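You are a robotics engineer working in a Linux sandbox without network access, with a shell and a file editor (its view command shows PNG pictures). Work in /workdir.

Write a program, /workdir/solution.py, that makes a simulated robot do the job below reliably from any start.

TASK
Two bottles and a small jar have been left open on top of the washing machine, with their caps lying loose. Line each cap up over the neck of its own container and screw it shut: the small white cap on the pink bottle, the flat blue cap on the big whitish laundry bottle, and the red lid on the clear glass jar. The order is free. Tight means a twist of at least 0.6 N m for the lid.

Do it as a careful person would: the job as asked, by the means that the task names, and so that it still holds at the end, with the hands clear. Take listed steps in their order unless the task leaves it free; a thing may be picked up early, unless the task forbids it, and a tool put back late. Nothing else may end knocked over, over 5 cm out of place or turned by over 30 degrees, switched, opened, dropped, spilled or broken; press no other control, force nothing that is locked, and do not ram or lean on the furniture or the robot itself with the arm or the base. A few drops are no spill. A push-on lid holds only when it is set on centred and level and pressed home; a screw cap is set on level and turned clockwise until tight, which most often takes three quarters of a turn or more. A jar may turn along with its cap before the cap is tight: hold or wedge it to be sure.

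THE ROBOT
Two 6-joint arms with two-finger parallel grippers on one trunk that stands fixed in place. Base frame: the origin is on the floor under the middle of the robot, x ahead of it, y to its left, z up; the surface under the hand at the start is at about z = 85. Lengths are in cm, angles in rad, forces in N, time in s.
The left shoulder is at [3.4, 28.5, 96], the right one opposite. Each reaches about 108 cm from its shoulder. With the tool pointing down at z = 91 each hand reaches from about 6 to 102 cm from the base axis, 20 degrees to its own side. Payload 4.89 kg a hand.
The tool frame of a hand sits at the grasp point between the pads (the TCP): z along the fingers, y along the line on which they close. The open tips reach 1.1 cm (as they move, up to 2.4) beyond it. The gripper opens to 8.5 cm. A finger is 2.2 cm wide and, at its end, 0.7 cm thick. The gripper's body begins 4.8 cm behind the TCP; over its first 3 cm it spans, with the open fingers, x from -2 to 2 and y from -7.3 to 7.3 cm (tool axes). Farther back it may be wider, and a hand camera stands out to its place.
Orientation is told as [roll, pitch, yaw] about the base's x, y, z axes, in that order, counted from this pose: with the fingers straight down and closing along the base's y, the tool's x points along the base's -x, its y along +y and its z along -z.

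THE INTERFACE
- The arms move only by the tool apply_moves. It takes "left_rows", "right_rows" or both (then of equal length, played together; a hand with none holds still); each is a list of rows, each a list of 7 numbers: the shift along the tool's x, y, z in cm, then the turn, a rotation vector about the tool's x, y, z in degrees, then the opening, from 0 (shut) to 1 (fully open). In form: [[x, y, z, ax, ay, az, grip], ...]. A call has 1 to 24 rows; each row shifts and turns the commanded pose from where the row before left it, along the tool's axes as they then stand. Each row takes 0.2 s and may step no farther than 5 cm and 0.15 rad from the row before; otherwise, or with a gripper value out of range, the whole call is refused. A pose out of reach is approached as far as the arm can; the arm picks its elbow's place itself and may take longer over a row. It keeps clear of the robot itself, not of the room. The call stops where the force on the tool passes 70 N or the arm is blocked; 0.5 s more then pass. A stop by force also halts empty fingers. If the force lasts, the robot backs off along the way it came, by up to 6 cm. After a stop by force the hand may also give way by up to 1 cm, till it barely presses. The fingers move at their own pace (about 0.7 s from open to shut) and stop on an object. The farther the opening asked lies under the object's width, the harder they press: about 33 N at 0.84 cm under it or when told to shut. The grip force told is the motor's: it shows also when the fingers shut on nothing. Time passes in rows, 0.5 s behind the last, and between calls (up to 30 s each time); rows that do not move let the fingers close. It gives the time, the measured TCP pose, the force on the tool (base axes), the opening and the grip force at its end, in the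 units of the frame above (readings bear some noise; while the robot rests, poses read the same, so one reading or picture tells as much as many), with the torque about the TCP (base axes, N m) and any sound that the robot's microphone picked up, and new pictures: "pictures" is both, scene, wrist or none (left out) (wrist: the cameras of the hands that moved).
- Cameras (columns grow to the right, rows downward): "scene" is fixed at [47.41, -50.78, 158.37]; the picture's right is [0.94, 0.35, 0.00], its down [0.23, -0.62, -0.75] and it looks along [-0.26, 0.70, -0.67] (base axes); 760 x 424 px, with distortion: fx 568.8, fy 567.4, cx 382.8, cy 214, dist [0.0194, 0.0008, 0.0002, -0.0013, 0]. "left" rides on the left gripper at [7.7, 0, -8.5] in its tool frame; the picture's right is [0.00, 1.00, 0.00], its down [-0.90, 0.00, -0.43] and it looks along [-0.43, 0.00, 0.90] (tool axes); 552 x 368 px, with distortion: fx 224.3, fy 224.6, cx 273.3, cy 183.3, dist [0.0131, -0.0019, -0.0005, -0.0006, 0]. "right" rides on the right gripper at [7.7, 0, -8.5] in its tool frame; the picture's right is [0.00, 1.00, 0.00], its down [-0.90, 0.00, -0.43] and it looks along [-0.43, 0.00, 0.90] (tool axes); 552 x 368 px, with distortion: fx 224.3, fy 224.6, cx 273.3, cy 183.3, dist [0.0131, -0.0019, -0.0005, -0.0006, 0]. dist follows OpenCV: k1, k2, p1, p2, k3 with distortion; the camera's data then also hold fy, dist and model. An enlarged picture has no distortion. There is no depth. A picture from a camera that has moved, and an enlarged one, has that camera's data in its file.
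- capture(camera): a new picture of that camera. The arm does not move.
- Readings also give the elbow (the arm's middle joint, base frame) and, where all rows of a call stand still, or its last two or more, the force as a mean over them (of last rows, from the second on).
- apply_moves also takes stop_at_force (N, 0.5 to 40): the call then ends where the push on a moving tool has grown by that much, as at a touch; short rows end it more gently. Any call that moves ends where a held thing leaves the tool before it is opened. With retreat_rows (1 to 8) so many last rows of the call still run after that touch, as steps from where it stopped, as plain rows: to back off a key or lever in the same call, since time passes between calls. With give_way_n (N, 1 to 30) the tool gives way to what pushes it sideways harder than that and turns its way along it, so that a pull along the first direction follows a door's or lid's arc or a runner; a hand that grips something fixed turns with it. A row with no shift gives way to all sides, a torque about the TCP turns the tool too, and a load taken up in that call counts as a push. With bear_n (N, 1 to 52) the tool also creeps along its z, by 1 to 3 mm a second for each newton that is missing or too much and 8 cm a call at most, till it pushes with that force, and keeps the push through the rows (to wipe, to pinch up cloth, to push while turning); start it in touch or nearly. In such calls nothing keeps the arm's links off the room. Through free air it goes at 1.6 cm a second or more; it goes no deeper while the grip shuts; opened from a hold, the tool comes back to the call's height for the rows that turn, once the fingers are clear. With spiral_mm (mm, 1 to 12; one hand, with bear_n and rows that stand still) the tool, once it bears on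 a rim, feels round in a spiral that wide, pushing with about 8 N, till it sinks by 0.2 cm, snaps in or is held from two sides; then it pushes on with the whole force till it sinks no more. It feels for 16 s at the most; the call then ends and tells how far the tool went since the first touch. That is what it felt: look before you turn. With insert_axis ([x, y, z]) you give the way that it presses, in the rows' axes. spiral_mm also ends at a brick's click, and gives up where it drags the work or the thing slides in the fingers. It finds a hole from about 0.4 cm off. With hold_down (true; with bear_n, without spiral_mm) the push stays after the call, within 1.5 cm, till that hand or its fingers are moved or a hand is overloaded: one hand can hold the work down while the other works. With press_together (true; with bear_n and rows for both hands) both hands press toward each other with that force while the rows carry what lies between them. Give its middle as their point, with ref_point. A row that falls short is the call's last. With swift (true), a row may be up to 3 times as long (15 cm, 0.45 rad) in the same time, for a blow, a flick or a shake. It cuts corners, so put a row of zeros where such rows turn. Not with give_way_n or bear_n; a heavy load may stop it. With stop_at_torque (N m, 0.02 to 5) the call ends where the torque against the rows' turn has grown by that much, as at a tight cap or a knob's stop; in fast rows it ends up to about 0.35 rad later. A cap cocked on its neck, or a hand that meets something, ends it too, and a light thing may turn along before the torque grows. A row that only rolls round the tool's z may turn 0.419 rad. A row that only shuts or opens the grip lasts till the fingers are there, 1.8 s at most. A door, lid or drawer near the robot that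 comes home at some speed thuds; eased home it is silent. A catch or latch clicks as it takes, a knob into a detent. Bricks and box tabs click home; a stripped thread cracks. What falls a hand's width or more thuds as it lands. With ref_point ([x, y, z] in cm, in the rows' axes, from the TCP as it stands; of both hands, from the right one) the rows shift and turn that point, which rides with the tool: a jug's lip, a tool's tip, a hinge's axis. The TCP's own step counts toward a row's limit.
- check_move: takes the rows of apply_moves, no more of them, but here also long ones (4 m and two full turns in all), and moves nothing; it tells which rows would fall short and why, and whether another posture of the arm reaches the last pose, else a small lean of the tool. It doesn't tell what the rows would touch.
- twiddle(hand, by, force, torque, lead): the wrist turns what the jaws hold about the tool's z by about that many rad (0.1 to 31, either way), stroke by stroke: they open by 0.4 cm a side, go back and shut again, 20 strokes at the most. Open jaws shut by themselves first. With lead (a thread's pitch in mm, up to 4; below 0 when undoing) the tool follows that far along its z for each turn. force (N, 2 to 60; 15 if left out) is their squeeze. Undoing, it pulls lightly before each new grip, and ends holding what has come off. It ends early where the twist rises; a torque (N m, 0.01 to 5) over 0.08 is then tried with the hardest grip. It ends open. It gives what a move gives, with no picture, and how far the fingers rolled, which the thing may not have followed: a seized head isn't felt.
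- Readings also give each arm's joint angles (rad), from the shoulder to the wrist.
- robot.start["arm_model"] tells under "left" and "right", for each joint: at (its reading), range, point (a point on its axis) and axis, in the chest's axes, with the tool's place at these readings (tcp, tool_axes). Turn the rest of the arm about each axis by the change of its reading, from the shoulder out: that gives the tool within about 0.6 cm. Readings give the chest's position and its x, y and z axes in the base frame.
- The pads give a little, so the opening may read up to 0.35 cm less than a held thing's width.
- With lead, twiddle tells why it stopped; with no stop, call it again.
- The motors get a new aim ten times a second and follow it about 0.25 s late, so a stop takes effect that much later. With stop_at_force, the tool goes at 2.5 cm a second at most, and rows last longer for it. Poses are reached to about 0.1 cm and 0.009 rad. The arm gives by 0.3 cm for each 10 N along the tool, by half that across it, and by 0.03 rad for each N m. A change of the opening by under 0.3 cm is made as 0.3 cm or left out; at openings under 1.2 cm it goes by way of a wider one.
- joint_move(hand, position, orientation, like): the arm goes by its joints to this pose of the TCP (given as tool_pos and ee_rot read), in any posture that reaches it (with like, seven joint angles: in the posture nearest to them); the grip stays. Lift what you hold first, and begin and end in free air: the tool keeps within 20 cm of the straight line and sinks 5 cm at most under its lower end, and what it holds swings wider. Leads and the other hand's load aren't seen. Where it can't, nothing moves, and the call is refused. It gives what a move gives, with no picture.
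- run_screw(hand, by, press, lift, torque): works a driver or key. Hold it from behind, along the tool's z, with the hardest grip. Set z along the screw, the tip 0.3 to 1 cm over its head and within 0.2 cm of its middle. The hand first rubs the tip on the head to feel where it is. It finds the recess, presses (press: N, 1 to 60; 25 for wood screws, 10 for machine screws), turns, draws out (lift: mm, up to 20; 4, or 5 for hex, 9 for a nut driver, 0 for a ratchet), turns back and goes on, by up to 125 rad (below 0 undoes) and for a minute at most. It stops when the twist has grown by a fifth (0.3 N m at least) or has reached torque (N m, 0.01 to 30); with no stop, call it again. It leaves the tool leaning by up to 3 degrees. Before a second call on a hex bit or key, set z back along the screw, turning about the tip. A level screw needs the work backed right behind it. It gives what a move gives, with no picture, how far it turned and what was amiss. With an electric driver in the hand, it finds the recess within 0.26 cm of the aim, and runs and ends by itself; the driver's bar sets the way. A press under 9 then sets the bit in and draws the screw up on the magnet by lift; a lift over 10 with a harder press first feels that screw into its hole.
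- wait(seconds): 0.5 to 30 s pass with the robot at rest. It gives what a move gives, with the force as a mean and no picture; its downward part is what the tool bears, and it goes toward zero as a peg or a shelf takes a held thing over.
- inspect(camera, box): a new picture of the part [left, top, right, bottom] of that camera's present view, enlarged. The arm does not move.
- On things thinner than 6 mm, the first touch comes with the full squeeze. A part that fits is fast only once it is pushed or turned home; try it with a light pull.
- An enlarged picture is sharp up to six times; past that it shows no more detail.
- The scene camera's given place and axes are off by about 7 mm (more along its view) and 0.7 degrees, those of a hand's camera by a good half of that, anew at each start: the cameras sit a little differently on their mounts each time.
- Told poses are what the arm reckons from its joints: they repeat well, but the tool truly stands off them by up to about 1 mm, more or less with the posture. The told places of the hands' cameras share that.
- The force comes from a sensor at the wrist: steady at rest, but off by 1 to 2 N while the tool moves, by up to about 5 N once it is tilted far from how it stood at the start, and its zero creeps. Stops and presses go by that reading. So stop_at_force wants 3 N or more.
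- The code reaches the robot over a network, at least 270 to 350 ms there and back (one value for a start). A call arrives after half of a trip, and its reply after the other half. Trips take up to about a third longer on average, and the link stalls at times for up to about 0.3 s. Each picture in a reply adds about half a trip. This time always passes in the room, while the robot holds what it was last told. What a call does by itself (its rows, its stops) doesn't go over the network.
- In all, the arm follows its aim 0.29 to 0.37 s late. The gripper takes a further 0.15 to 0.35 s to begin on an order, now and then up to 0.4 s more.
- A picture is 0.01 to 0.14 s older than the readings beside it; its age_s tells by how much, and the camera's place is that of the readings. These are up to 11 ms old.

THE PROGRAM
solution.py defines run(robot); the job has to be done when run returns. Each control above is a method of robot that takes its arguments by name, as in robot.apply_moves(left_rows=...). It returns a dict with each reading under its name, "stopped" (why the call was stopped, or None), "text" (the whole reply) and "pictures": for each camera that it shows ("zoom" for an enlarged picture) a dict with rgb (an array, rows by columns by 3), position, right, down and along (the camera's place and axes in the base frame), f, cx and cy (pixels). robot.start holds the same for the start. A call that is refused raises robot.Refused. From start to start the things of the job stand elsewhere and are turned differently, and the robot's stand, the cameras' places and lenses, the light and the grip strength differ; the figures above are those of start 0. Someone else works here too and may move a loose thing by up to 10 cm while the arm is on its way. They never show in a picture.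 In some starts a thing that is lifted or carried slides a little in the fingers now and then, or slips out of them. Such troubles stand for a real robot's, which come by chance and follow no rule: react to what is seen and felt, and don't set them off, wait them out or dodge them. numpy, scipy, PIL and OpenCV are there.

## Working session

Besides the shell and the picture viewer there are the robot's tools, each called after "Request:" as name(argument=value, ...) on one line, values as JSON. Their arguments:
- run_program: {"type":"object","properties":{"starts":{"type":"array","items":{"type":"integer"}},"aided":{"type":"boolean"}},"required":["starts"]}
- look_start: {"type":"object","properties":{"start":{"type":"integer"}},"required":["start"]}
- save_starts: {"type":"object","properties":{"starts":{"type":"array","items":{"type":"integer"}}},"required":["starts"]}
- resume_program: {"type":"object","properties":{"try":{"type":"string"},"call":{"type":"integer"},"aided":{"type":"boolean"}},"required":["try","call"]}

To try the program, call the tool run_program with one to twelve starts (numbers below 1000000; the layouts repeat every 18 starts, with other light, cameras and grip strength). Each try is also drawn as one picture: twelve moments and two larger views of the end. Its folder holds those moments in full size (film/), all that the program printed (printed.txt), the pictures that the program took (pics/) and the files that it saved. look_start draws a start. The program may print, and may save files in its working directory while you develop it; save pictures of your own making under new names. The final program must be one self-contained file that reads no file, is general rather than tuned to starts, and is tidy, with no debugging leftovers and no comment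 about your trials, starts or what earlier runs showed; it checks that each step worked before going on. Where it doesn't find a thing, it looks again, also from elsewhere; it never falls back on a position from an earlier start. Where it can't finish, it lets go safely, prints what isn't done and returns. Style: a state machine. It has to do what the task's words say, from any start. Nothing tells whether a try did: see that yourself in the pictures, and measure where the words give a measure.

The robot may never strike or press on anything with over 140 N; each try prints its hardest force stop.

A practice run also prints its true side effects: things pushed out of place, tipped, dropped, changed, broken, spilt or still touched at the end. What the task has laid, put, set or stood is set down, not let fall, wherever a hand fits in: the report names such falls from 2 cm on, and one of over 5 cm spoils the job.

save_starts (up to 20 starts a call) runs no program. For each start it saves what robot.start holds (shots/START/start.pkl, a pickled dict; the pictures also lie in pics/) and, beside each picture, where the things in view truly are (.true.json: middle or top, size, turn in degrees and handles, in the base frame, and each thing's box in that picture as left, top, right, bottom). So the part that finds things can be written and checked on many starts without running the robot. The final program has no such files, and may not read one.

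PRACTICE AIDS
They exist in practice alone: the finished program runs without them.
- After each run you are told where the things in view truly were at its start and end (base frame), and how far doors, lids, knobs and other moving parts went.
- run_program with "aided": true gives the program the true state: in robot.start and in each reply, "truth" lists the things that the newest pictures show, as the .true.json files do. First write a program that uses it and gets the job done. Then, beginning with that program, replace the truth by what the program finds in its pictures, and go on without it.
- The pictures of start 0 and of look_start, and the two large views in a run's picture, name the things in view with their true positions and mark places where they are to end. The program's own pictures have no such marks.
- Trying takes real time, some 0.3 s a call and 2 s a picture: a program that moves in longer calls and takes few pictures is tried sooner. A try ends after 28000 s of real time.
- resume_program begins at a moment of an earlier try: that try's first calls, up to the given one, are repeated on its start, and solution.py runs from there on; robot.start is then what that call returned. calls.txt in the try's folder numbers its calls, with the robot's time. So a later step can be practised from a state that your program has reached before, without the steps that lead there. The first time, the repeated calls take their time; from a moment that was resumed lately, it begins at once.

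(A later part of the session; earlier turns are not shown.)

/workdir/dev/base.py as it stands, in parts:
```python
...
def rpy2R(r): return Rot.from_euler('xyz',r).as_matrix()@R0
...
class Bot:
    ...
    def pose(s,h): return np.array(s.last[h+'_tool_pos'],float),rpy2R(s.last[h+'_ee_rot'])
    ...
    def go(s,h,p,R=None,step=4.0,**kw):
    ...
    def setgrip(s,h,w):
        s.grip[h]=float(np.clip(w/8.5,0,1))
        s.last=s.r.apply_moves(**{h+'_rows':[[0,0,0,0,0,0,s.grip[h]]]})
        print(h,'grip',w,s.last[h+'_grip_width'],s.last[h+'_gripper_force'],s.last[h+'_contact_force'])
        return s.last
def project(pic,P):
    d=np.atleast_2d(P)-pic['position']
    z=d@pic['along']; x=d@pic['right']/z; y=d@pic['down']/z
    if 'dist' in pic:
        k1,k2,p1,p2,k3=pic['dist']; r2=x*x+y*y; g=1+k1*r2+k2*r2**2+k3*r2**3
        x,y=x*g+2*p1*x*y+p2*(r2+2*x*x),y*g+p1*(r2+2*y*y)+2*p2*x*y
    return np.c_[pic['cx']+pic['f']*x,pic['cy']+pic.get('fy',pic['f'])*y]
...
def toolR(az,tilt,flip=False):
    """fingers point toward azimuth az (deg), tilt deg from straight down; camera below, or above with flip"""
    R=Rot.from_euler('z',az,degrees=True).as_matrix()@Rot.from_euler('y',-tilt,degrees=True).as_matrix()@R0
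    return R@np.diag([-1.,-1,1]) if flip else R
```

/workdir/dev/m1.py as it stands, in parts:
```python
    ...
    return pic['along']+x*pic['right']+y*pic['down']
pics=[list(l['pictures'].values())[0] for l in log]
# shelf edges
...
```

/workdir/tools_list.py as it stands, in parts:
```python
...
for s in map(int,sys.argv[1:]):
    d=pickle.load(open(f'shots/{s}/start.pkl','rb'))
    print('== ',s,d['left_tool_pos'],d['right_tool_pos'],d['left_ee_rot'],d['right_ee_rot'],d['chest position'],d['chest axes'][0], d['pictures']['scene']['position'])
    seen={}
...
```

```bash
cd /workdir; cat > dev/m2.py <<'E'
import sys; sys.path.insert(0,'dev')
from base import *
log=pickle.load(open('runs/003_start0/log.pkl','rb'))
out=[]
for k,ax in ((1,0),(3,1)):
    st,r=log[k]; pic=r['pictures']['zoom']
    p=np.array(st['left_tool_pos']); R=rpy2R(st['left_ee_rot'])
    # ortho-rectify on the tool's mid plane, 40 px/cm
    a,z=np.meshgrid(np.arange(-11,11,1/40),np.arange(-17,4,1/40))
    P=p+a.reshape(-1,1)*R[:,ax]+z.reshape(-1,1)*R[:,2]
    uv=project(pic,P).astype(np.float32).reshape(*a.shape,2)
    im=cv2.remap(pic['rgb'][:,:,::-1],uv[...,0],uv[...,1],cv2.INTER_CUBIC)
    im=(255*(im/255.)**0.55).astype(np.uint8)
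    for g in range(-10,11,2):
        cv2.line(im,((g+11)*40,0),((g+11)*40,840),(0,0,255) if g==0 else (255,200,0),1); cv2.putText(im,str(g),((g+11)*40+2,830),0,.5,(0,0,200),1)
    for g in range(-16,4,2):
        cv2.line(im,(0,(g+17)*40),(880,(g+17)*40),(0,0,255) if g==0 else (255,200,0),1); cv2.putText(im,str(g),(2,(g+17)*40-2),0,.5,(0,0,200),1)
    print(R.T@(pic['position']-p))
    out.append(im)
cv2.imwrite('v/a.png',np.hstack(out))
E
python3 dev/m2.py
```

```text
[  2.07 -40.82  -6.81]
[-40.7940853   -2.10526682  -6.7842285 ]
```

View /workdir/v/a.png

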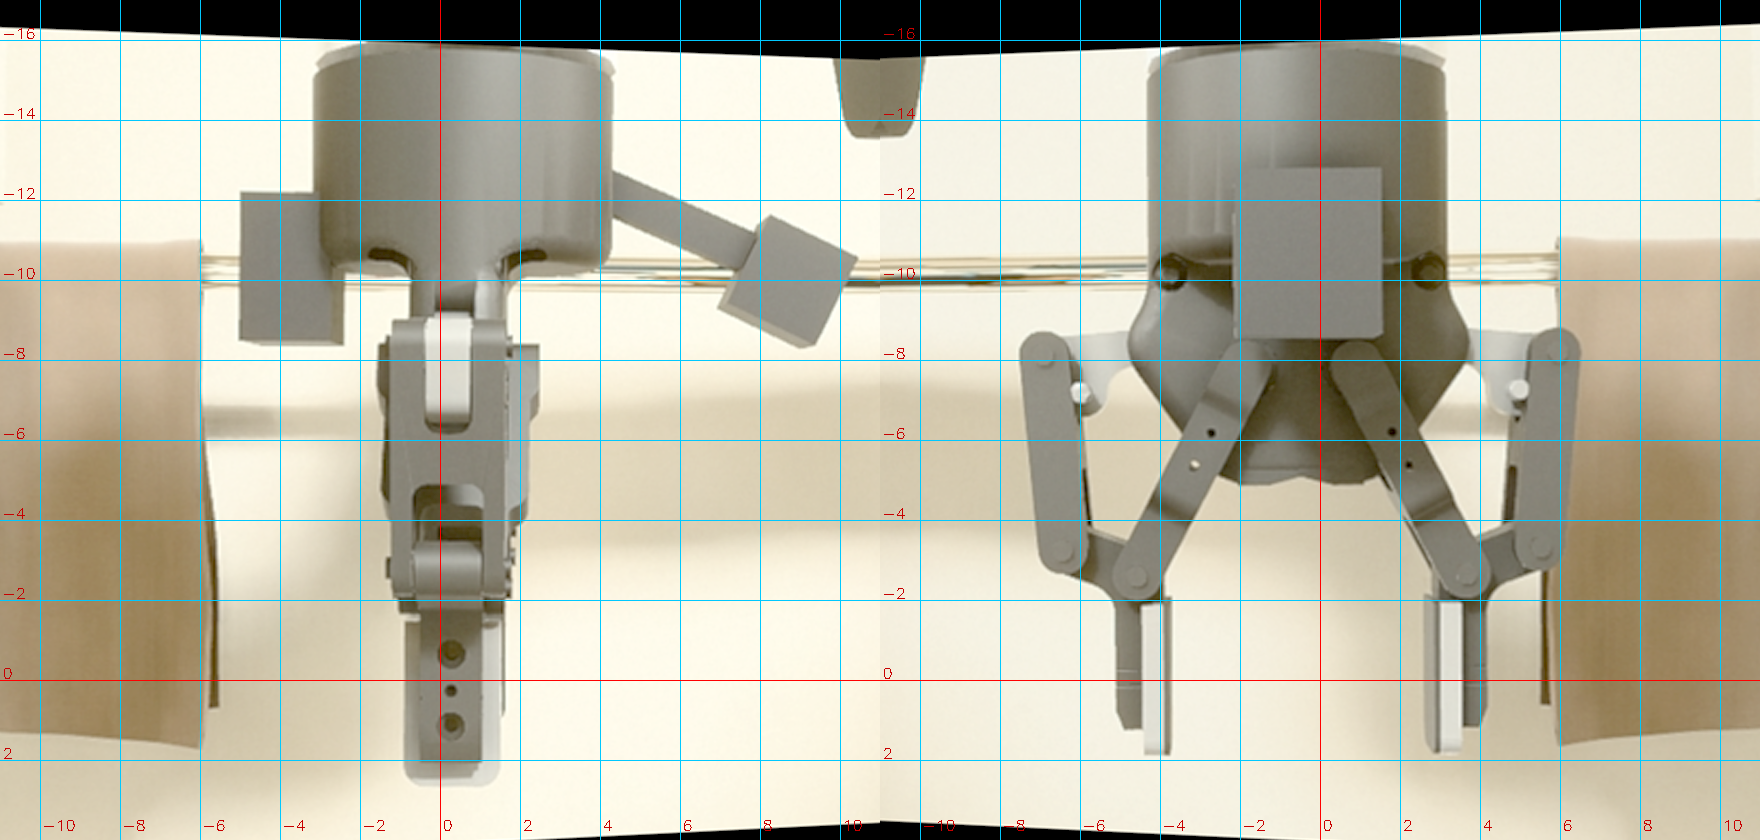

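```bash
cd /workdir && cat >> dev/base.py <<'E'
def tip(w): return np.sqrt(33.05-(w/2-0.55)**2)-3.3
def things(r):
    out={}
    for t in r['truth']:
        if t['name']=='lid': out[{3.2:'white',4.4:'blue',5.4:'red'}.get(round(max(t['size'][:2]),1),'lid?')]=t
        elif t['name'] in('polish remover bottle','laundry liquid bottle','blend jar'): out[t['name'].split()[0]]=t
    return out
def show(r,names):
    T=things(r)
    for n in names:
        if n in T: print('   truth',n,{k:v for k,v in T[n].items() if k not in('name','size','box')})
def rd(r,h):
    return f"t={r['time']} p={r[h+'_tool_pos']} yaw={np.degrees(r[h+'_ee_rot'][2]):.1f} F={r[h+'_contact_force']} T={r[h+'_torque']} w={r[h+'_grip_width']} g={r[h+'_gripper_force']} stop={r['stopped']}"
def extra(r):
    L=[l for l in r['text'].split('\n') if not l.startswith(('left_','right_','time','chest'))]
    if L: print('   text:',L)
E
cat dev/base.py - > solution.py <<'E'
def run(robot):
    b=Bot(robot); T=things(robot.start); h='left'
    c=np.array(T['white']['centre']); B=np.array(T['polish']['centre'])
    b.go('right',[38,-30,125])
    b.setgrip(h,5.5)
    b.go(h,[c[0],c[1],100]); b.go(h,[c[0],c[1],85.25+tip(3.2)],step=2)
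    b.setgrip(h,0)
    r=b.go(h,[c[0],c[1],106],pictures='wrist'); show(r,['white'])
    b.go(h,[B[0],B[1],106],toolR(150,0))
    r=b.go(h,[B[0],B[1],102.8],toolR(150,0),pictures='wrist'); show(r,['white','polish'])
    b.last=r=robot.apply_moves(left_rows=[[0,0,0.2,0,0,0,0]]*14,stop_at_force=5,pictures='wrist'); print(rd(r,h)); extra(r); show(r,['white','polish'])
    b.last=r=robot.apply_moves(left_rows=[[0,0,0,0,0,0,0]]*4,bear_n=8,pictures='wrist'); print(rd(r,h)); extra(r); show(r,['white','polish'])
    for i in range(10):
        b.last=r=robot.apply_moves(left_rows=[[0,0,0,0,0,10,0]]*3,bear_n=8,stop_at_torque=0.5,pictures='wrist'); print(rd(r,h)); extra(r); show(r,['white','polish'])
    b.setgrip(h,4.2)
    b.go(h,b.pose(h)[0],toolR(0,0));b.go(h,b.pose(h)[0],toolR(150,0))
    b.setgrip(h,0)
    for i in range(10):
        b.last=r=robot.apply_moves(left_rows=[[0,0,0,0,0,10,0]]*3,bear_n=[8,8,8,8,15,25,35,45,52,52][i],stop_at_torque=0.7,pictures='wrist'); print(rd(r,h)); extra(r); show(r,['white','polish'])
    b.setgrip(h,6)
    b.go(h,[B[0],B[1],112],pictures='both')
E
```

```text
(no output)
```

Request:
run_program(starts=[0], aided=true)

```text
start 0: the program ran to its end; ended at 81 s after 36 calls; force stops 0; side effects: none; picture: runs/004_start0/film.png
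truly, at the start (base frame, cm): polish remover bottle middle [50.0, 19.9, 92.4], turned -157.0 degrees; laundry liquid bottle middle [52.6, -1.9, 94.9], turned -78.0 degrees; blend jar middle [47.3, 8.6, 88.0], turned -21.0 degrees; fabric rinse bottle middle [67.4, 30.8, 141.2], turned -91.0 degrees; wash powder box middle [67.9, 12.9, 140.5], turned -89.0 degrees; wash powder box middle [67.9, -5.6, 140.5], turned -89.0 degrees; fabric rinse bottle middle [67.3, 41.6, 141.2], turned -91.0 degrees; lid middle [29.7, -10.0, 85.6], turned -90.0 degrees; lid middle [30.7, 3.0, 85.8], turned -90.0 degrees; lid middle [30.7, 18.0, 85.8], turned -90.0 degrees; hand towel middle [61.5, 58.3, 115.2], its own corners [[51.1, 57.0, 103.3], [72.0, 56.3, 104.3], [70.9, 60.2, 103.7], [50.6, 58.9, 104.8]], 8% lying open
truly, at the end (base frame, cm): polish remover bottle middle [50.5, 19.9, 92.4], turned -130.0 degrees; laundry liquid bottle middle [52.6, -1.9, 94.9], turned -78.0 degrees; blend jar middle [47.3, 8.6, 88.0], turned -21.0 degrees; lid middle [50.5, 19.9, 99.4], turned -174.0 degrees; lid middle [30.7, 18.0, 85.8], turned -90.0 degrees; fabric rinse bottle middle [67.4, 30.8, 141.2], turned -91.0 degrees; wash powder box middle [67.9, 12.9, 140.5], turned -89.0 degrees; washing machine soap drawer middle [33.7, 30.5, 77.0], slid to 0.0 (shut 0.0, open 20.0); hand towel middle [61.5, 58.3, 115.2], its own corners [[51.1, 57.0, 103.3], [72.0, 56.3, 104.3], [70.9, 60.2, 103.7], [50.6, 58.9, 104.8]], 8% lying open; fabric rinse bottle middle [67.3, 41.6, 141.2], turned -91.0 degrees; dosing cup middle [70.0, -8.0, 88.0], turned -90.0 degrees; wash powder box middle [67.9, -5.6, 140.5], turned -89.0 degrees; washing machine program dial middle [24.6, 12.5, 77.6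], turned to 0.0 degrees (shut 0.0, open 315.0); lid middle [29.7, -10.0, 85.6], turned -90.0 degrees
truly, parts that move: washing machine program dial turns from 0 (shut) to 315 (open) degrees: 0 at the start, 0 to 0 on the way, 0 at the end; washing machine soap drawer slides from 0 (shut) to 200 (open) mm: 0 at the start, 0 to 0 on the way, 0 at the end; tumble dryer water tank slides from 0 (shut) to 200 (open) mm: 0 at the start, 0 to 0 on the way, 0 at the end; washing machine door turns from 0 (shut) to 130 (open) degrees: 0 at the start, 0 to 0 on the way, 0 at the end; washing machine power button slides from 0 (shut) to 2 (open) mm: -0 at the start, -0 to -0 on the way, -0 at the end; washing machine start button slides from 0 (shut) to 2 (open) mm: -0 at the start, -0 to -0 on the way, -0 at the end
 'foot_top_z': [85.0, 99.8]}
t=67.1 p=[50.07, 19.87, 100.8] yaw=0.3 F=[-0.3, -1.1, 16.2] T=[0.02, 0.2, 0.09] w=3.13 g=32.5 stop=None
   text: ["left joints allow a turn about the tool's z of: [3.142, -2.793]"]
   truth white {'centre': [50.0, 19.9, 99.4], 'yaw': -29.0, 'tilt': 0, 'foot_top_z': [98.6, 100.2]}
   truth polish {'centre': [50.0, 19.9, 92.4], 'yaw': 5.0, 'tilt': 0, 'foot_top_z': [85.0, 99.8]}
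t=68.9 p=[50.2, 19.89, 100.77] yaw=-29.7 F=[-0.4, -0.2, 24.6] T=[0.15, 0.11, 0.16] w=3.13 g=33.4 stop=None
   text: ["left joints allow a turn about the tool's z of: [2.618, -3.316]"]
   truth white {'centre': [50.1, 19.9, 99.4], 'yaw': -59.0, 'tilt': 0, 'foot_top_z': [98.6, 100.2]}
   truth polish {'centre': [50.1, 19.9, 92.4], 'yaw': -19.0, 'tilt': 0, 'foot_top_z': [85.0, 99.8]}
t=70.7 p=[50.26, 19.84, 100.72] yaw=-59.5 F=[0.5, -1.7, 32.9] T=[-0.08, 0.09, 0.21] w=3.13 g=32.3 stop=None
   text: ["left joints allow a turn about the tool's z of: [2.094, -3.84]"]
   truth white {'centre': [50.2, 19.9, 99.4], 'yaw': -88.0, 'tilt': 0, 'foot_top_z': [98.6, 100.2]}
   truth polish {'centre': [50.2, 19.9, 92.4], 'yaw': -45.0, 'tilt': 0, 'foot_top_z': [85.0, 99.8]}
t=72.5 p=[50.26, 19.84, 100.68] yaw=-89.4 F=[-0.6, -1.3, 42.4] T=[-0.02, 0.2, 0.25] w=3.13 g=32.6 stop=None
   text: ["left joints allow a turn about the tool's z of: [1.571, -4.363]"]
   truth white {'centre': [50.3, 19.9, 99.4], 'yaw': -117.0, 'tilt': 0, 'foot_top_z': [98.5, 100.2]}
   truth polish {'centre': [50.3, 19.9, 92.4], 'yaw': -73.0, 'tilt': 0, 'foot_top_z': [85.0, 99.8]}
t=74.2 p=[50.24, 19.8, 100.34] yaw=-119.4 F=[-0.2, -0.7, 44.4] T=[-0.05, 0.26, 0.26] w=3.07 g=32.8 stop=None
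   text: ["left joints allow a turn about the tool's z of: [1.047, -4.887]"]
   truth white {'centre': [50.3, 19.9, 99.4], 'yaw': -144.0, 'tilt': 0, 'foot_top_z': [98.5, 100.2]}
   truth polish {'centre': [50.3, 19.9, 92.4], 'yaw': -100.0, 'tilt': 0, 'foot_top_z': [85.0, 99.8]}
t=76.0 p=[50.34, 19.88, 100.2] yaw=-149.3 F=[-0.6, -0.2, 49.1] T=[0.04, 0.18, 0.29] w=3.07 g=32.6 stop=None
   text: ["left joints allow a turn about the tool's z of: [0.524, -5.411]"]
   truth white {'centre': [50.4, 19.9, 99.4], 'yaw': -173.0, 'tilt': 0, 'foot_top_z': [98.5, 100.2]}
   truth polish {'centre': [50.4, 19.9, 92.4], 'yaw': -129.0, 'tilt': 0, 'foot_top_z': [85.0, 99.8]}
left grip 6 6.01 0.0 [0.3, 0.3, -0.5]
left go [ 50.   19.9 112. ] err [-0.15 -0.05 -2.19] 0.0168 [0.194, -0.04, 0.0, 1.724, 1.686, 1.574, -2.426] [0.0, -0.1, 0.6]
```

```bash
cd /workdir; grep -v "joints allow" runs/004_start0/printed.txt | sed -e "s/'//g" -e 's/foot_top_z/z/' | paste -sd' ' | sed -e 's/ t=/\nt=/g' -e 's/ left go/\nleft go/g' -e 's/ left grip/\nleft grip/g' -e 's/  */ /g' | cut -c1-290
```

```text
right go [ 38 -30 125] err [-0.07 0. -0.04] 0.003 [-0.045, -0.37, 0.0, 1.588, 1.216, 1.567, -0.045] [0.0, -0.6, -0.9]
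left grip 5.5 5.52 0.1 [0.5, -0.4, 0.1]
left go [ 30.7 3. 100. ] err [-0.04 0.08 -0.04] 0.002 [0.712, -0.056, 0.0, 2.0, 1.943, 1.573, 0.71] [0.7, -0.3, -0.1]
left go [30.7 3. 87.6] err [ 0.06 -0.03 -0.01] 0.002 [0.71, 0.124, 0.0, 2.185, 2.309, 1.571, 0.71] [0.3, -0.1, 0.6]
left grip 0 3.16 32.8 [0.3, -0.5, 0.3]
left go [ 30.7 3. 106. ] err [ 0.03 -0.01 -0.06] 0.0 [0.71, -0.098, 0.0, 1.878, 1.78, 1.571, 0.71] [0.2, -0.3, -0.2] truth white {centre: [30.7, 3.0, 104.2], yaw: -90.0, tilt: 0, z: [103.4, 105.0]}
left go [ 50. 19.9 106. ] err [-0.07 -0.02 -0.04] 0.0028 [0.19, -0.023, 0.0, 1.808, 1.785, 1.569, 2.805] [-0.7, -0.4, -0.3]
left go [ 50. 19.9 102.8] err [ 0.03 -0.03 0. ] 0.003 [0.19, -0.002, 0.0, 1.871, 1.869, 1.569, 2.803] [0.9, -0.5, 0.1] truth white {centre: [50.1, 19.9, 101.0], yaw: 60.0, tilt: 0, z: [100.2, 101.8]} truth polish {centre: [50.0, 19.9, 92.4], yaw: -157.0, tilt: 0, z: [85.0, 99.8]}
t=22.9 p=[50.04, 19.88, 101.44] yaw=150.3 F=[0.4, 0.1, 1.4] T=[0.0, 0.12, 0.01] w=3.16 g=32.6 stop=stopped in row 10 (left hand): the force on the tool changed by as much as was asked; the commanded pose now lies on the rows line, as far along as the tool got truth white {centre: [50.1, 19
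t=25.0 p=[50.04, 19.9, 101.44] yaw=150.3 F=[0.3, -0.8, 7.6] T=[0.0, 0.19, 0.01] w=3.16 g=33.1 stop=None truth white {centre: [50.1, 19.9, 99.7], yaw: 60.0, tilt: 0, z: [98.8, 100.5]} truth polish {centre: [50.1, 19.9, 92.4], yaw: -156.0, tilt: 0, z: [85.0, 99.8]}
t=26.8 p=[50.06, 19.93, 101.41] yaw=120.2 F=[-0.3, -1.4, 7.4] T=[0.01, 0.06, 0.02] w=3.16 g=33.2 stop=None truth white {centre: [50.1, 19.9, 99.6], yaw: 30.0, tilt: 0, z: [98.8, 100.4]} truth polish {centre: [50.1, 19.9, 92.4], yaw: -157.0, tilt: 0, z: [85.0, 99.8]}
t=28.6 p=[50.1, 19.88, 101.36] yaw=90.4 F=[-0.9, -0.2, 9.5] T=[0.12, 0.13, 0.04] w=3.16 g=32.6 stop=None truth white {centre: [50.1, 19.9, 99.6], yaw: 0.0, tilt: 0, z: [98.8, 100.4]} truth polish {centre: [50.1, 19.9, 92.4], yaw: -157.0, tilt: 0, z: [85.0, 99.8]}
t=30.4 p=[50.08, 19.86, 101.34] yaw=60.4 F=[1.3, 0.3, 7.7] T=[-0.09, 0.06, 0.03] w=3.16 g=32.9 stop=None truth white {centre: [50.1, 19.8, 99.6], yaw: -30.0, tilt: 0, z: [98.7, 100.4]} truth polish {centre: [50.1, 19.8, 92.4], yaw: -160.0, tilt: 0, z: [85.0, 99.8]}
t=32.1 p=[50.13, 19.89, 101.29] yaw=30.3 F=[-0.5, -0.9, 6.7] T=[0.06, 0.09, 0.04] w=3.16 g=33.2 stop=None truth white {centre: [50.1, 19.9, 99.5], yaw: -60.0, tilt: 0, z: [98.7, 100.3]} truth polish {centre: [50.1, 19.9, 92.4], yaw: -162.0, tilt: 0, z: [85.0, 99.8]}
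t=33.9 p=[50.1, 19.86, 101.26] yaw=0.4 F=[0.9, -1.5, 7.1] T=[0.05, 0.09, 0.04] w=3.16 g=32.4 stop=None truth white {centre: [50.0, 19.9, 99.5], yaw: -90.0, tilt: 0, z: [98.7, 100.3]} truth polish {centre: [50.0, 19.9, 92.4], yaw: -165.0, tilt: 0, z: [85.0, 99.8]}
t=35.7 p=[50.1, 19.92, 101.25] yaw=-29.9 F=[-0.9, 0.2, 6.6] T=[-0.04, 0.0, 0.03] w=3.16 g=32.6 stop=None truth white {centre: [50.0, 20.0, 99.5], yaw: -120.0, tilt: 0, z: [98.7, 100.3]} truth polish {centre: [50.0, 20.0, 92.4], yaw: -169.0, tilt: 0, z: [85.0, 99.8]}
t=37.5 p=[50.12, 19.92, 101.22] yaw=-59.8 F=[-0.5, -0.1, 7.2] T=[0.04, 0.05, 0.04] w=3.16 g=32.7 stop=None truth white {centre: [50.1, 20.0, 99.4], yaw: -150.0, tilt: 0, z: [98.6, 100.2]} truth polish {centre: [50.1, 20.0, 92.4], yaw: -170.0, tilt: 0, z: [85.0, 99.8]}
t=39.4 p=[50.1, 19.91, 101.18] yaw=-89.8 F=[-0.2, 0.4, 7.1] T=[-0.02, 0.14, 0.04] w=3.16 g=32.6 stop=None truth white {centre: [50.1, 20.0, 99.4], yaw: -180.0, tilt: 0, z: [98.6, 100.2]} truth polish {centre: [50.1, 20.0, 92.4], yaw: -171.0, tilt: 0, z: [85.0, 99.8]}
t=41.2 p=[50.11, 19.9, 101.15] yaw=-119.6 F=[0.0, -0.8, 6.9] T=[0.11, 0.11, 0.05] w=3.16 g=32.8 stop=None truth white {centre: [50.1, 20.0, 99.4], yaw: 150.0, tilt: 0, z: [98.6, 100.2]} truth polish {centre: [50.1, 20.0, 92.4], yaw: 179.0, tilt: 0, z: [85.0, 99.8]}
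t=43.0 p=[50.12, 19.92, 101.15] yaw=-149.7 F=[-0.4, -0.1, 10.0] T=[0.1, 0.09, 0.06] w=3.16 g=32.7 stop=None truth white {centre: [50.2, 20.0, 99.4], yaw: 120.0, tilt: 0, z: [98.6, 100.2]} truth polish {centre: [50.2, 20.0, 92.4], yaw: 151.0, tilt: 0, z: [85.0, 99.8]}
left grip 4.2 4.25 0.1 [-0.4, -0.3, 0.3]
left go [ 50.11 19.93 101.15] err [-0.05 -0.01 -0.34] 0.003 [0.19, 0.016, 0.0, 1.908, 1.923, 1.573, 0.188] [0.3, 0.2, 0.3]
left go [ 50.06 19.92 100.81] err [-0.01 0.01 0. ] 0.002 [0.188, 0.016, 0.0, 1.908, 1.922, 1.571, 2.808] [0.3, 0.3, -0.4]
left grip 0 3.13 32.0 [0.2, 0.1, -0.1]
t=60.0 p=[50.08, 19.93, 100.81] yaw=120.1 F=[-0.8, -0.4, 9.8] T=[0.02, 0.1, 0.05] w=3.13 g=32.9 stop=None truth white {centre: [50.1, 19.9, 99.4], yaw: 90.0, tilt: 0, z: [98.6, 100.2]} truth polish {centre: [50.1, 19.9, 92.4], yaw: 122.0, tilt: 0, z: [85.0, 99.8]}
t=61.7 p=[50.02, 19.9, 100.81] yaw=90.0 F=[-0.2, -1.3, 7.0] T=[0.06, 0.11, 0.05] w=3.13 g=33.0 stop=None truth white {centre: [50.0, 19.8, 99.4], yaw: 60.0, tilt: 0, z: [98.6, 100.2]} truth polish {centre: [50.0, 19.8, 92.4], yaw: 92.0, tilt: 0, z: [85.0, 99.8]}
t=63.5 p=[50.04, 19.9, 100.81] yaw=60.1 F=[-1.3, -1.1, 8.3] T=[0.08, 0.08, 0.04] w=3.13 g=32.9 stop=None truth white {centre: [50.0, 19.8, 99.4], yaw: 30.0, tilt: 0, z: [98.6, 100.2]} truth polish {centre: [50.0, 19.8, 92.4], yaw: 63.0, tilt: 0, z: [85.0, 99.8]}
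t=65.3 p=[50.05, 19.94, 100.81] yaw=30.0 F=[-0.7, -0.5, 7.2] T=[0.08, 0.05, 0.05] w=3.13 g=32.7 stop=None truth white {centre: [50.0, 19.9, 99.4], yaw: 0.0, tilt: 0, z: [98.6, 100.2]} truth polish {centre: [50.0, 19.9, 92.4], yaw: 33.0, tilt: 0, z: [85.0, 99.8]}
t=67.1 p=[50.07, 19.87, 100.8] yaw=0.3 F=[-0.3, -1.1, 16.2] T=[0.02, 0.2, 0.09] w=3.13 g=32.5 stop=None truth white {centre: [50.0, 19.9, 99.4], yaw: -29.0, tilt: 0, z: [98.6, 100.2]} truth polish {centre: [50.0, 19.9, 92.4], yaw: 5.0, tilt: 0, z: [85.0, 99.8]}
t=68.9 p=[50.2, 19.89, 100.77] yaw=-29.7 F=[-0.4, -0.2, 24.6] T=[0.15, 0.11, 0.16] w=3.13 g=33.4 stop=None truth white {centre: [50.1, 19.9, 99.4], yaw: -59.0, tilt: 0, z: [98.6, 100.2]} truth polish {centre: [50.1, 19.9, 92.4], yaw: -19.0, tilt: 0, z: [85.0, 99.8]}
t=70.7 p=[50.26, 19.84, 100.72] yaw=-59.5 F=[0.5, -1.7, 32.9] T=[-0.08, 0.09, 0.21] w=3.13 g=32.3 stop=None truth white {centre: [50.2, 19.9, 99.4], yaw: -88.0, tilt: 0, z: [98.6, 100.2]} truth polish {centre: [50.2, 19.9, 92.4], yaw: -45.0, tilt: 0, z: [85.0, 99.8]}
t=72.5 p=[50.26, 19.84, 100.68] yaw=-89.4 F=[-0.6, -1.3, 42.4] T=[-0.02, 0.2, 0.25] w=3.13 g=32.6 stop=None truth white {centre: [50.3, 19.9, 99.4], yaw: -117.0, tilt: 0, z: [98.5, 100.2]} truth polish {centre: [50.3, 19.9, 92.4], yaw: -73.0, tilt: 0, z: [85.0, 99.8]}
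t=74.2 p=[50.24, 19.8, 100.34] yaw=-119.4 F=[-0.2, -0.7, 44.4] T=[-0.05, 0.26, 0.26] w=3.07 g=32.8 stop=None truth white {centre: [50.3, 19.9, 99.4], yaw: -144.0, tilt: 0, z: [98.5, 100.2]} truth polish {centre: [50.3, 19.9, 92.4], yaw: -100.0, tilt: 0, z: [85.0, 99.8]}
t=76.0 p=[50.34, 19.88, 100.2] yaw=-149.3 F=[-0.6, -0.2, 49.1] T=[0.04, 0.18, 0.29] w=3.07 g=32.6 stop=None truth white {centre: [50.4, 19.9, 99.4], yaw: -173.0, tilt: 0, z: [98.5, 100.2]} truth polish {centre: [50.4, 19.9, 92.4], yaw: -129.0, tilt: 0, z: [85.0, 99.8]}
left grip 6 6.01 0.0 [0.3, 0.3, -0.5]
left go [ 50. 19.9 112. ] err [-0.15 -0.05 -2.19] 0.0168 [0.194, -0.04, 0.0, 1.724, 1.686, 1.574, -2.426] [0.0, -0.1, 0.6]
```

```bash
cd /workdir; cat > dev/m3.py <<'E'
import sys; sys.path.insert(0,'dev')
from base import *
out=[]
for s,c in ((0,'right'),(0,'left'),(12,'left')):
    pic=pickle.load(open(f'shots/{s}/start.pkl','rb'))['pictures'][c]
    k=6
    y,x=np.meshgrid(np.arange(-30,70,1/k),np.arange(10,100,1/k))
    P=np.c_[x.ravel(),y.ravel(),85+0*x.ravel()]
    uv=project(pic,P).astype(np.float32).reshape(*x.shape,2)
    im=cv2.remap(pic['rgb'][:,:,::-1],uv[...,0],uv[...,1],cv2.INTER_CUBIC)
    for g in range(-30,70,10):
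        cv2.line(im,((g+30)*k,0),((g+30)*k,90*k),(255,200,0),1); cv2.putText(im,str(g),((g+30)*k+2,90*k-4),0,.4,(0,0,200),1)
    for g in range(10,100,10):
        cv2.line(im,(0,(g-10)*k),(100*k,(g-10)*k),(255,200,0),1); cv2.putText(im,str(g),(2,(g-10)*k-2),0,.4,(0,0,200),1)
    out.append(im)
cv2.imwrite('v/a.png',np.hstack(out))
E
python3 dev/m3.py
```

```text
(no output)
```

View /workdir/v/a.png

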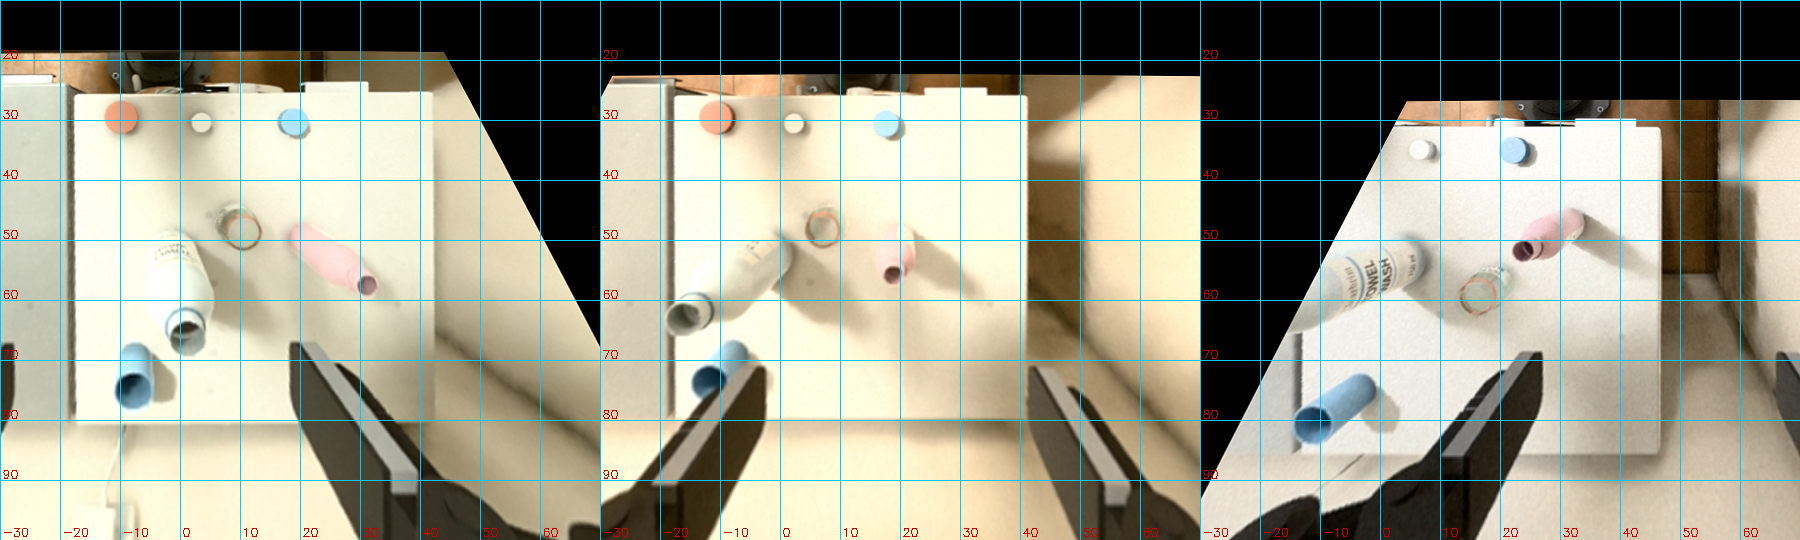

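```bash
cd /workdir; cat > dev/p1_geometry.py <<'E'
"""Screws three loose caps onto their containers on top of the washing machine.

For each container one hand holds it from the side while the other sets the cap
on from above and turns it until the wrist feels that it is tight.  Everything is
found in the hand cameras' pictures, and every move is checked beforehand against
a model of the arms, the room and the things on the top.

Lengths are in cm, forces in N, torques in N m; places are in the base frame.
"""
import heapq
import itertools
from dataclasses import dataclass, field

import cv2
import numpy as np
from scipy.optimize import least_squares
from scipy.spatial.distance import cdist
from scipy.spatial.transform import Rotation

# ------------------------------------------------------------------ the things

HANDS = ("left", "right")
OTHER = {"left": "right", "right": "left"}
OPEN = 8.5
UP = np.array([0.0, 0.0, 1.0])
TOP_Z = 85.0

# Upright round things as stacks of (radius, height of the upper end).
SHAPES = {
    "pink bottle": ((2.7, 10.8), (2.2, 11.9), (1.6, 15.5)),
    "laundry bottle": ((4.2, 13.5), (3.7, 14.6), (3.1, 15.9), (2.5, 17.0), (2.2, 20.5)),
    "jar": ((3.2, 3.9), (2.7, 6.6)),
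    "dosing cup": ((3.1, 6.1),),
    "white cap": ((1.6, 1.6),),
    "blue cap": ((2.2, 1.6),),
    "red lid": ((2.7, 1.3),),
}


@dataclass(frozen=True)
class Job:
    """A container, its cap, and how the container is held."""
    container: str
    cap: str
    rim: float           # height of the neck's rim
    hold_height: float   # where the holding pads cross the container's axis
    hold_width: float
    hold_ahead: float    # how far beyond the holding hand's TCP that axis lies
    hold_dips: tuple     # degrees by which the holding fingers may point down

    @property
    def cap_radius(self):
        return SHAPES[self.cap][0][0]

    @property
    def cap_height(self):
        return SHAPES[self.cap][0][1]


JOBS = (
    Job("pink bottle", "white cap", 14.8, 7.8, 5.4, 0.8, (20, 30, 40)),
    Job("laundry bottle", "blue cap", 19.8, 15.2, 7.0, 0.2, (5, 15, 25)),
    Job("jar", "red lid", 6.0, 2.1, 6.4, 0.9, (24, 30, 41)),
)

# -------------------------------------------------------------------- geometry

FINGERS_DOWN = np.diag([-1.0, 1.0, -1.0])


def turn(axis, degrees):
    return Rotation.from_euler(axis, degrees, degrees=True).as_matrix()


def attitude(azimuth, dip=90.0, camera_up=False):
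    """Tool axes for fingers that point toward an azimuth and dip below the level."""
    axes = turn("z", azimuth) @ turn("y", dip - 90.0) @ FINGERS_DOWN
    return axes @ np.diag([-1.0, -1.0, 1.0]) if camera_up else axes


def at_height(xy, height):
    return np.array([xy[0], xy[1], TOP_Z + height])


def unit(vector):
    return vector / np.linalg.norm(vector, axis=-1, keepdims=True)


def dot(a, b):
    return np.sum(a * b, axis=-1)


def tip_reach(width):
    """How far the finger tips reach beyond the TCP at this opening."""
    return np.sqrt(33.05 - (width / 2 - 0.55) ** 2) - 3.3


def hand_spheres(width):
    """The gripper with its camera as rows of x, y, z, radius in the tool frame."""
    half, tip = width / 2, tip_reach(width)
    knuckle = np.array([half + 0.85, tip - 4.4])
    heel = np.array([min(half + 2.7, 6.7), tip - 5.0])
    hinge = np.array([6.1 + 0.06 * width, -7.0 - 0.2 * width])
    rows = []
    for side in (-1, 1):
        for x in (-0.6, 0.6):
            rows.append((x, side * (half + 0.4), tip - 0.5, 0.55))
            rows += [(x, side * (half + 0.7), tip - back, 0.75) for back in (1.4, 2.4, 3.4)]
            outer = [knuckle, *np.linspace(heel, hinge, 4)]
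            rows += [(x, side * y, z, 0.85) for y, z in outer]
            inner = np.linspace(knuckle, (1.3, -7.9), 5)
            rows += [(2.1 * x, side * y, z, 0.75) for y, z in inner]
        rows += [(0, side * 1.0, -6.3, 1.7), (0, side * 2.5, -8.3, 2.0)]
        for y in (side * 0.8,):
            rows += [(-4.5, y, z, 1.15) for z in (-9.3, -11.2)]
            rows += [(x, y, z, 1.05) for x, z in ((7.3, -9.6), (8.4, -9.1), (7.9, -10.8), (9.0, -10.3))]
    rows += [(5.5, 0, -11.4, 1.1), (0, 0, -12.3, 3.9), (0, 0, -14.8, 3.9)]
    return np.array(rows)


class Arm:
    """Closed-form kinematics of one arm; the right one is the left one mirrored."""

    JOINTS = (0, 1, 3, 4, 5, 6)

    def __init__(self, hand, start):
        model = start["arm_model"][hand]
        point, axis = np.array(model["point"]), np.array(model["axis"])
        self.mirror = np.array([1.0, 1.0 if hand == "left" else -1.0, 1.0])
        self.base = (point[0] + start["chest position"]) * self.mirror
        self.upper = np.linalg.norm(np.cross(point[3] - point[1], axis[1]))
        self.fore = np.linalg.norm(np.cross(point[4] - point[3], axis[1]))
        self.offset = abs(dot(point[5] - point[0], axis[1]))
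        self.wrist = abs(dot(point[6] - point[5], axis[5]))
        self.tool = abs(dot(np.array(model["tcp"]) - point[5], axis[6]))
        limits = np.array(model["range"])[list(self.JOINTS)]
        self.low, self.high = limits[:, 0] + 0.08, limits[:, 1] - 0.08
        self.low[2], self.low[4], self.high[4] = 0.35, 0.3, np.pi - 0.3

    def allows(self, joints):
        return np.all((joints >= self.low) & (joints <= self.high), axis=-1)

    def inverse(self, position, axes):
        """Joint angles for tool poses; those out of reach break the joints' limits."""
        x_axis, z_axis = axes[..., 0] * self.mirror, axes[..., 2] * self.mirror
        centre = position * self.mirror - self.tool * z_axis - self.base
        x_axis, z_axis, centre = np.broadcast_arrays(x_axis, z_axis, centre)
        span = np.maximum(np.hypot(centre[..., 0], centre[..., 1]), self.offset)
        pan = -np.arctan2(centre[..., 1], centre[..., 0]) - np.arcsin(self.offset / span)
        out, across = self._plane(pan)
        link = unit(np.cross(z_axis, across) + 1e-12)
        pitch = np.arctan2(-link[..., 2], dot(link, out))
        reach = dot(centre - self.wrist * link, out)
        rise = (centre - self.wrist * link)[..., 2]
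        cosine = (reach ** 2 + rise ** 2 - self.upper ** 2 - self.fore ** 2) / (2 * self.upper * self.fore)
        elbow = np.arccos(np.clip(cosine, -1, 1))
        lift = np.arctan2(reach, rise) - np.arctan2(self.fore * np.sin(elbow), self.upper + self.fore * np.cos(elbow))
        bend = (lift + elbow - pitch - self.low[3]) % (2 * np.pi) + self.low[3]
        swing = np.arccos(np.clip(-dot(z_axis, across), -1, 1))
        roll = np.arctan2(dot(z_axis, np.cross(link, x_axis)), -dot(link, x_axis))
        return np.stack([pan, lift, elbow, bend, swing, roll], axis=-1)

    @staticmethod
    def _plane(pan):
        cos, sin, zero = np.cos(pan), np.sin(pan), np.zeros_like(pan)
        return np.stack([cos, -sin, zero], axis=-1), np.stack([sin, cos, zero], axis=-1)

    def _chain(self, joints):
        out, across = self._plane(joints[..., 0])
        lift, elbow, bend, swing, roll = (joints[..., i, None] for i in range(1, 6))
        elbow_at = self.base + self.upper * (out * np.sin(lift) + UP * np.cos(lift))
        fore_end = elbow_at + self.fore * (out * np.sin(lift + elbow) + UP * np.cos(lift + elbow))
        link = out * np.cos(lift + elbow - bend) - UP * np.sin(lift + elbow - bend)
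        z_axis = -across * np.cos(swing) - np.cross(link, across) * np.sin(swing)
        x_axis = -link * np.cos(roll) + np.cross(z_axis, link) * np.sin(roll)
        centre = fore_end - self.offset * across + self.wrist * link
        return across, elbow_at, fore_end, link, centre, x_axis, z_axis

    def forward(self, joints):
        """The TCP's place and the tool's axes."""
        *_, centre, x_axis, z_axis = self._chain(joints)
        x_axis, z_axis = x_axis * self.mirror, z_axis * self.mirror
        axes = np.stack([x_axis, np.cross(z_axis, x_axis), z_axis], axis=-1)
        return centre * self.mirror + self.tool * z_axis, axes

    def spheres(self, joints, width, load=()):
        """Centres and radii of spheres that cover the arm, the hand and its load."""
        across, elbow_at, fore_end, link, centre, _, z_axis = self._chain(joints)
        shoulder = np.broadcast_to(self.base, across.shape)
        tubes = (
            (shoulder - 13.8 * across + 0.25 * (elbow_at - shoulder), elbow_at - 13.8 * across, 5.5, 6),
            (elbow_at - 14.7 * across, elbow_at - 1.0 * across, 6.2, 3),
            (elbow_at - 0.7 * across, fore_end - 0.7 * across, 4.5, 10),
            (fore_end + 1.3 * across, fore_end - self.offset * across, 4.4, 5),
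            (centre - (self.wrist + 2.0) * link, centre + 1.0 * link, 4.4, 5),
            (centre - 2.0 * z_axis, centre + 7.0 * z_axis, 4.3, 4),
        )
        centres = [np.linspace(a, b, n, axis=-2) * self.mirror for a, b, _, n in tubes]
        radii = [np.full(n, radius) for *_, radius, n in tubes]
        position, axes = self.forward(joints)
        hand = np.vstack([hand_spheres(width), *load])
        centres.append(position[..., None, :] + hand[:, :3] @ np.swapaxes(axes, -1, -2))
        return np.concatenate(centres, axis=-2), np.concatenate(radii + [hand[:, 3]])


@dataclass
class Room:
    """The fixed surroundings, measured from the washer top's front right corner."""
    corner: np.ndarray

    SIZE = (54.5, 59.5)
    SHELF_FRONT, SHELF_UNDERSIDE = 34.8, 42.8
    BACK_WALL, LEFT_WALL = 55.5, 74.0   # up to the plug and to the towels
    MAST_RADIUS = 4.0

    def on_top(self, xy, border):
        inside = np.asarray(xy) - self.corner
        return np.all((inside >= border) & (inside <= np.array(self.SIZE) - border), axis=-1)

    def distance(self, points):
        """To the shelf, the walls and the robot's mast."""
        x, y, z = points[..., 0], points[..., 1], points[..., 2]
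        shelf = box_distance(self.corner[0] + self.SHELF_FRONT - x, TOP_Z + self.SHELF_UNDERSIDE - z)
        walls = np.minimum(self.corner[0] + self.BACK_WALL - x, self.corner[1] + self.LEFT_WALL - y)
        return np.minimum(np.minimum(shelf, walls), np.hypot(x, y) - self.MAST_RADIUS)


def box_distance(a, b):
    """Signed distance to the quadrant where both a and b are below zero."""
    return np.hypot(np.maximum(a, 0), np.maximum(b, 0)) + np.minimum(np.maximum(a, b), 0)


def thing_distance(points, name, xy):
    radial = np.hypot(points[..., 0] - xy[0], points[..., 1] - xy[1])
    height = points[..., 2] - TOP_Z
    return np.min([box_distance(radial - radius, height - top) for radius, top in SHAPES[name]], axis=0)


def gap_between(body, other):
    """Least gap between each of several sphere sets and one other set."""
    (centres, radii), (other_centres, other_radii) = body, other
    gaps = cdist(centres.reshape(-1, 3), other_centres) - other_radii
    return np.min(gaps.min(axis=1).reshape(centres.shape[:-1]) - radii, axis=-1)
E
cat > dev/t1.py <<'E'
import pickle,sys
exec(open('dev/p1_geometry.py').read())
st=pickle.load(open('shots/0/start.pkl','rb'))
A={h:Arm(h,st) for h in HANDS}
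print(vars(A['right']))
np.set_printoptions(precision=3,suppress=True,linewidth=200)
for h,p,R,q in [('left',[42.41,21.21,128.03],attitude(0),[0.192,-0.161,1.358,1.197,1.571,0.192]),
 ('right',[33,-8,108],attitude(10,55),[0.77,-0.332,2.248,2.436,1.899,0.511]),
 ('right',[38,-6,122],attitude(80,25.5),[0.04,-0.469,2.178,2.124,0.496,-1.107]),
 ('left',[50,19.9,106],attitude(150),[0.19,-0.023,1.808,1.785,1.569,2.805])]:
    j=A[h].inverse(np.array(p),R); pp,RR=A[h].forward(j)
    print(j,j-q,pp-p,abs(RR-R).max())
# hand-to-hand room for the turning hand
for job in JOBS:
  for up in (False,True):
    for dip in sorted(set(job.hold_dips)|{22,26,35,38,45} if job.container=='jar' else job.hold_dips):
        R=attitude(0,dip,up); p=at_height((0,0),job.hold_height)-job.hold_ahead*R[:,2]
        S=hand_spheres(job.hold_width); H=(p+S[:,:3]@R.T,S[:,3])
        tab=np.min(H[0][:,2]-H[1])-85
        S2=hand_spheres(2*job.cap_radius+1.2); p2=at_height((0,0),job.rim+0.4-job.cap_height+0.2+tip_reach(2*job.cap_radius))
        ys=np.arange(-180,181,15); R2=np.array([attitude(y) for y in ys])
        g=gap_between((p2+S2[:,:3]@np.swapaxes(R2,-1,-2),S2[:,3]),H)
        print(job.container[:4],int(up),dip,'tab %.1f'%tab,' '.join('%4.1f'%x for x in g[12:]))
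E
python3 dev/t1.py
```

```text
{'mirror': array([ 1., -1.,  1.]), 'base': array([ 5.99, 42.  , 95.99]), 'upper': np.float64(42.50192324669001), 'fore': np.float64(39.190946177765234), 'offset': np.float64(13.400359000000002), 'wrist': np.float64(9.991533), 'tool': np.float64(24.196714999999994), 'low': array([-2.88706, -1.57806,  0.35   , -1.07192,  0.3    , -2.97433]), 'high': array([2.88706   , 1.87477   , 2.78234   , 4.68475   , 2.84159265,
       2.97433   ])}
[ 0.193 -0.16   1.357  1.197  1.571  0.193] [ 0.001  0.001 -0.001  0.    -0.     0.001] [ 0. -0. -0.] 1.1736167593314416e-12
[ 0.77  -0.334  2.252  2.443  1.898  0.506] [-0.    -0.002  0.004  0.007 -0.001 -0.005] [0. 0. 0.] 1.3745393712127907e-12
[ 0.038 -0.468  2.181  2.13   0.49  -1.106] [-0.002  0.001  0.003  0.006 -0.006  0.001] [0. 0. 0.] 1.1384504450262511e-12
[ 0.19  -0.022  1.805  1.783  1.571  2.808] [-0.     0.001 -0.003 -0.002  0.002  0.003] [ 0. -0.  0.] 1.0141332218438492e-12
pink 0 20 tab 2.1  3.6  3.4  3.2  3.2  3.0  2.6  2.6  2.6  3.0  3.2  3.2  3.4  3.6
pink 0 30 tab 4.4  3.0  2.6  2.4  1.9  1.2  0.7  0.7  0.7  1.2  1.9  2.4  2.6  3.0
pink 0 40 tab 6.3  2.2  1.5  0.7  0.1 -0.3 -0.8 -0.8 -0.8 -0.3  0.1  0.7  1.5  2.2
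pink 1 20 tab 5.9  3.2  3.0  2.3  1.5  0.3 -0.3 -0.4 -0.3  0.3  1.5  2.3  3.0  3.6
pink 1 30 tab 6.4  1.8  1.1  0.4 -0.1 -0.5 -1.3 -1.3 -1.3 -0.5 -0.1  0.4  1.1  1.8
pink 1 40 tab 6.3 -0.0 -0.6 -1.0 -1.2 -1.0 -1.2 -1.0 -1.2 -1.0 -1.2 -1.0 -0.6 -0.0
laun 0 5 tab 6.1  2.5  2.2  2.2  2.1  2.2  2.4  2.7  2.4  2.2  2.1  2.2  2.2  2.5
laun 0 15 tab 8.2  1.9  1.7  1.5  1.6  1.5  1.2  1.2  1.2  1.5  1.6  1.5  1.7  1.9
laun 0 25 tab 10.4  1.4  1.1  0.8  0.9  0.3 -0.6 -0.6 -0.6  0.3  0.9  0.8  1.1  1.4
laun 1 5 tab 10.4  2.5  2.2  2.2  2.1  1.9  1.2  1.1  1.2  1.9  2.1  2.2  2.2  2.5
laun 1 15 tab 12.2  1.4  1.5  1.5  1.6  0.3 -0.9 -0.9 -0.9  0.3  1.6  1.5  1.7  1.9
laun 1 25 tab 13.7  1.1  1.1  0.8  0.5 -0.2 -1.6 -1.6 -1.6 -0.2  0.5  0.8  0.6  0.6
jar 0 22 tab -3.1  1.4  0.7  0.6  0.5  0.5 -0.1 -0.2 -0.1  0.5  0.5  0.6  0.7  1.4
jar 0 24 tab -2.6  1.2  0.6  0.5  0.4  0.4 -0.4 -0.5 -0.4  0.4  0.4  0.5  0.6  1.2
jar 0 26 tab -2.1  1.1  0.5  0.4  0.3  0.2 -0.7 -0.8 -0.7  0.2  0.3  0.4  0.5  1.1
jar 0 30 tab -1.2  0.9  0.3  0.1  0.1 -0.0 -1.2 -1.2 -1.2 -0.0  0.1  0.1  0.3  0.9
jar 0 35 tab -0.1  0.5 -0.0 -0.3 -0.4 -0.3 -1.2 -1.2 -1.2 -0.3 -0.4 -0.3 -0.0  0.5
jar 0 38 tab 0.6  0.4 -0.2 -0.5 -0.6 -0.6 -1.1 -1.0 -1.1 -0.6 -0.6 -0.5 -0.2  0.4
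jar 0 41 tab 0.8  0.2 -0.3 -0.7 -0.9 -0.8 -1.4 -1.4 -1.4 -0.8 -0.9 -0.7 -0.3  0.2
jar 0 45 tab 0.8 -0.7 -0.5 -0.9 -1.0 -1.0 -1.3 -1.4 -1.3 -1.0 -1.0 -0.9 -0.4 -0.1
jar 1 22 tab 0.6  0.2  0.2  0.6  0.5  0.0 -1.5 -1.5 -1.5  0.0  0.5  0.6  0.7  1.0
jar 1 24 tab 0.8  0.1  0.1  0.5  0.4 -0.0 -1.3 -1.2 -1.3 -0.0  0.4  0.5  0.5  0.5
jar 1 26 tab 0.8  0.1  0.1  0.4  0.3  0.0 -1.2 -1.2 -1.2  0.0  0.3  0.3  0.0  0.0
jar 1 30 tab 0.8  0.3  0.3  0.1  0.1 -0.4 -1.0 -1.0 -1.0 -0.4  0.1 -0.6 -0.8 -0.9
jar 1 35 tab 0.8  0.4 -0.0 -0.4 -1.0 -1.5 -1.7 -1.6 -1.7 -1.5 -1.0 -1.1 -1.2 -1.3
jar 1 38 tab 0.8 -0.2 -0.6 -0.9 -1.5 -2.0 -2.2 -1.9 -2.2 -2.0 -1.5 -0.9 -1.0 -1.1
jar 1 41 tab 0.8 -0.8 -1.2 -1.4 -1.9 -2.3 -2.4 -2.0 -2.4 -2.3 -1.9 -1.4 -1.2 -1.0
jar 1 45 tab 0.8 -1.3 -1.3 -1.6 -1.8 -2.3 -2.6 -2.2 -2.6 -2.3 -1.8 -1.6 -1.3 -1.3
```

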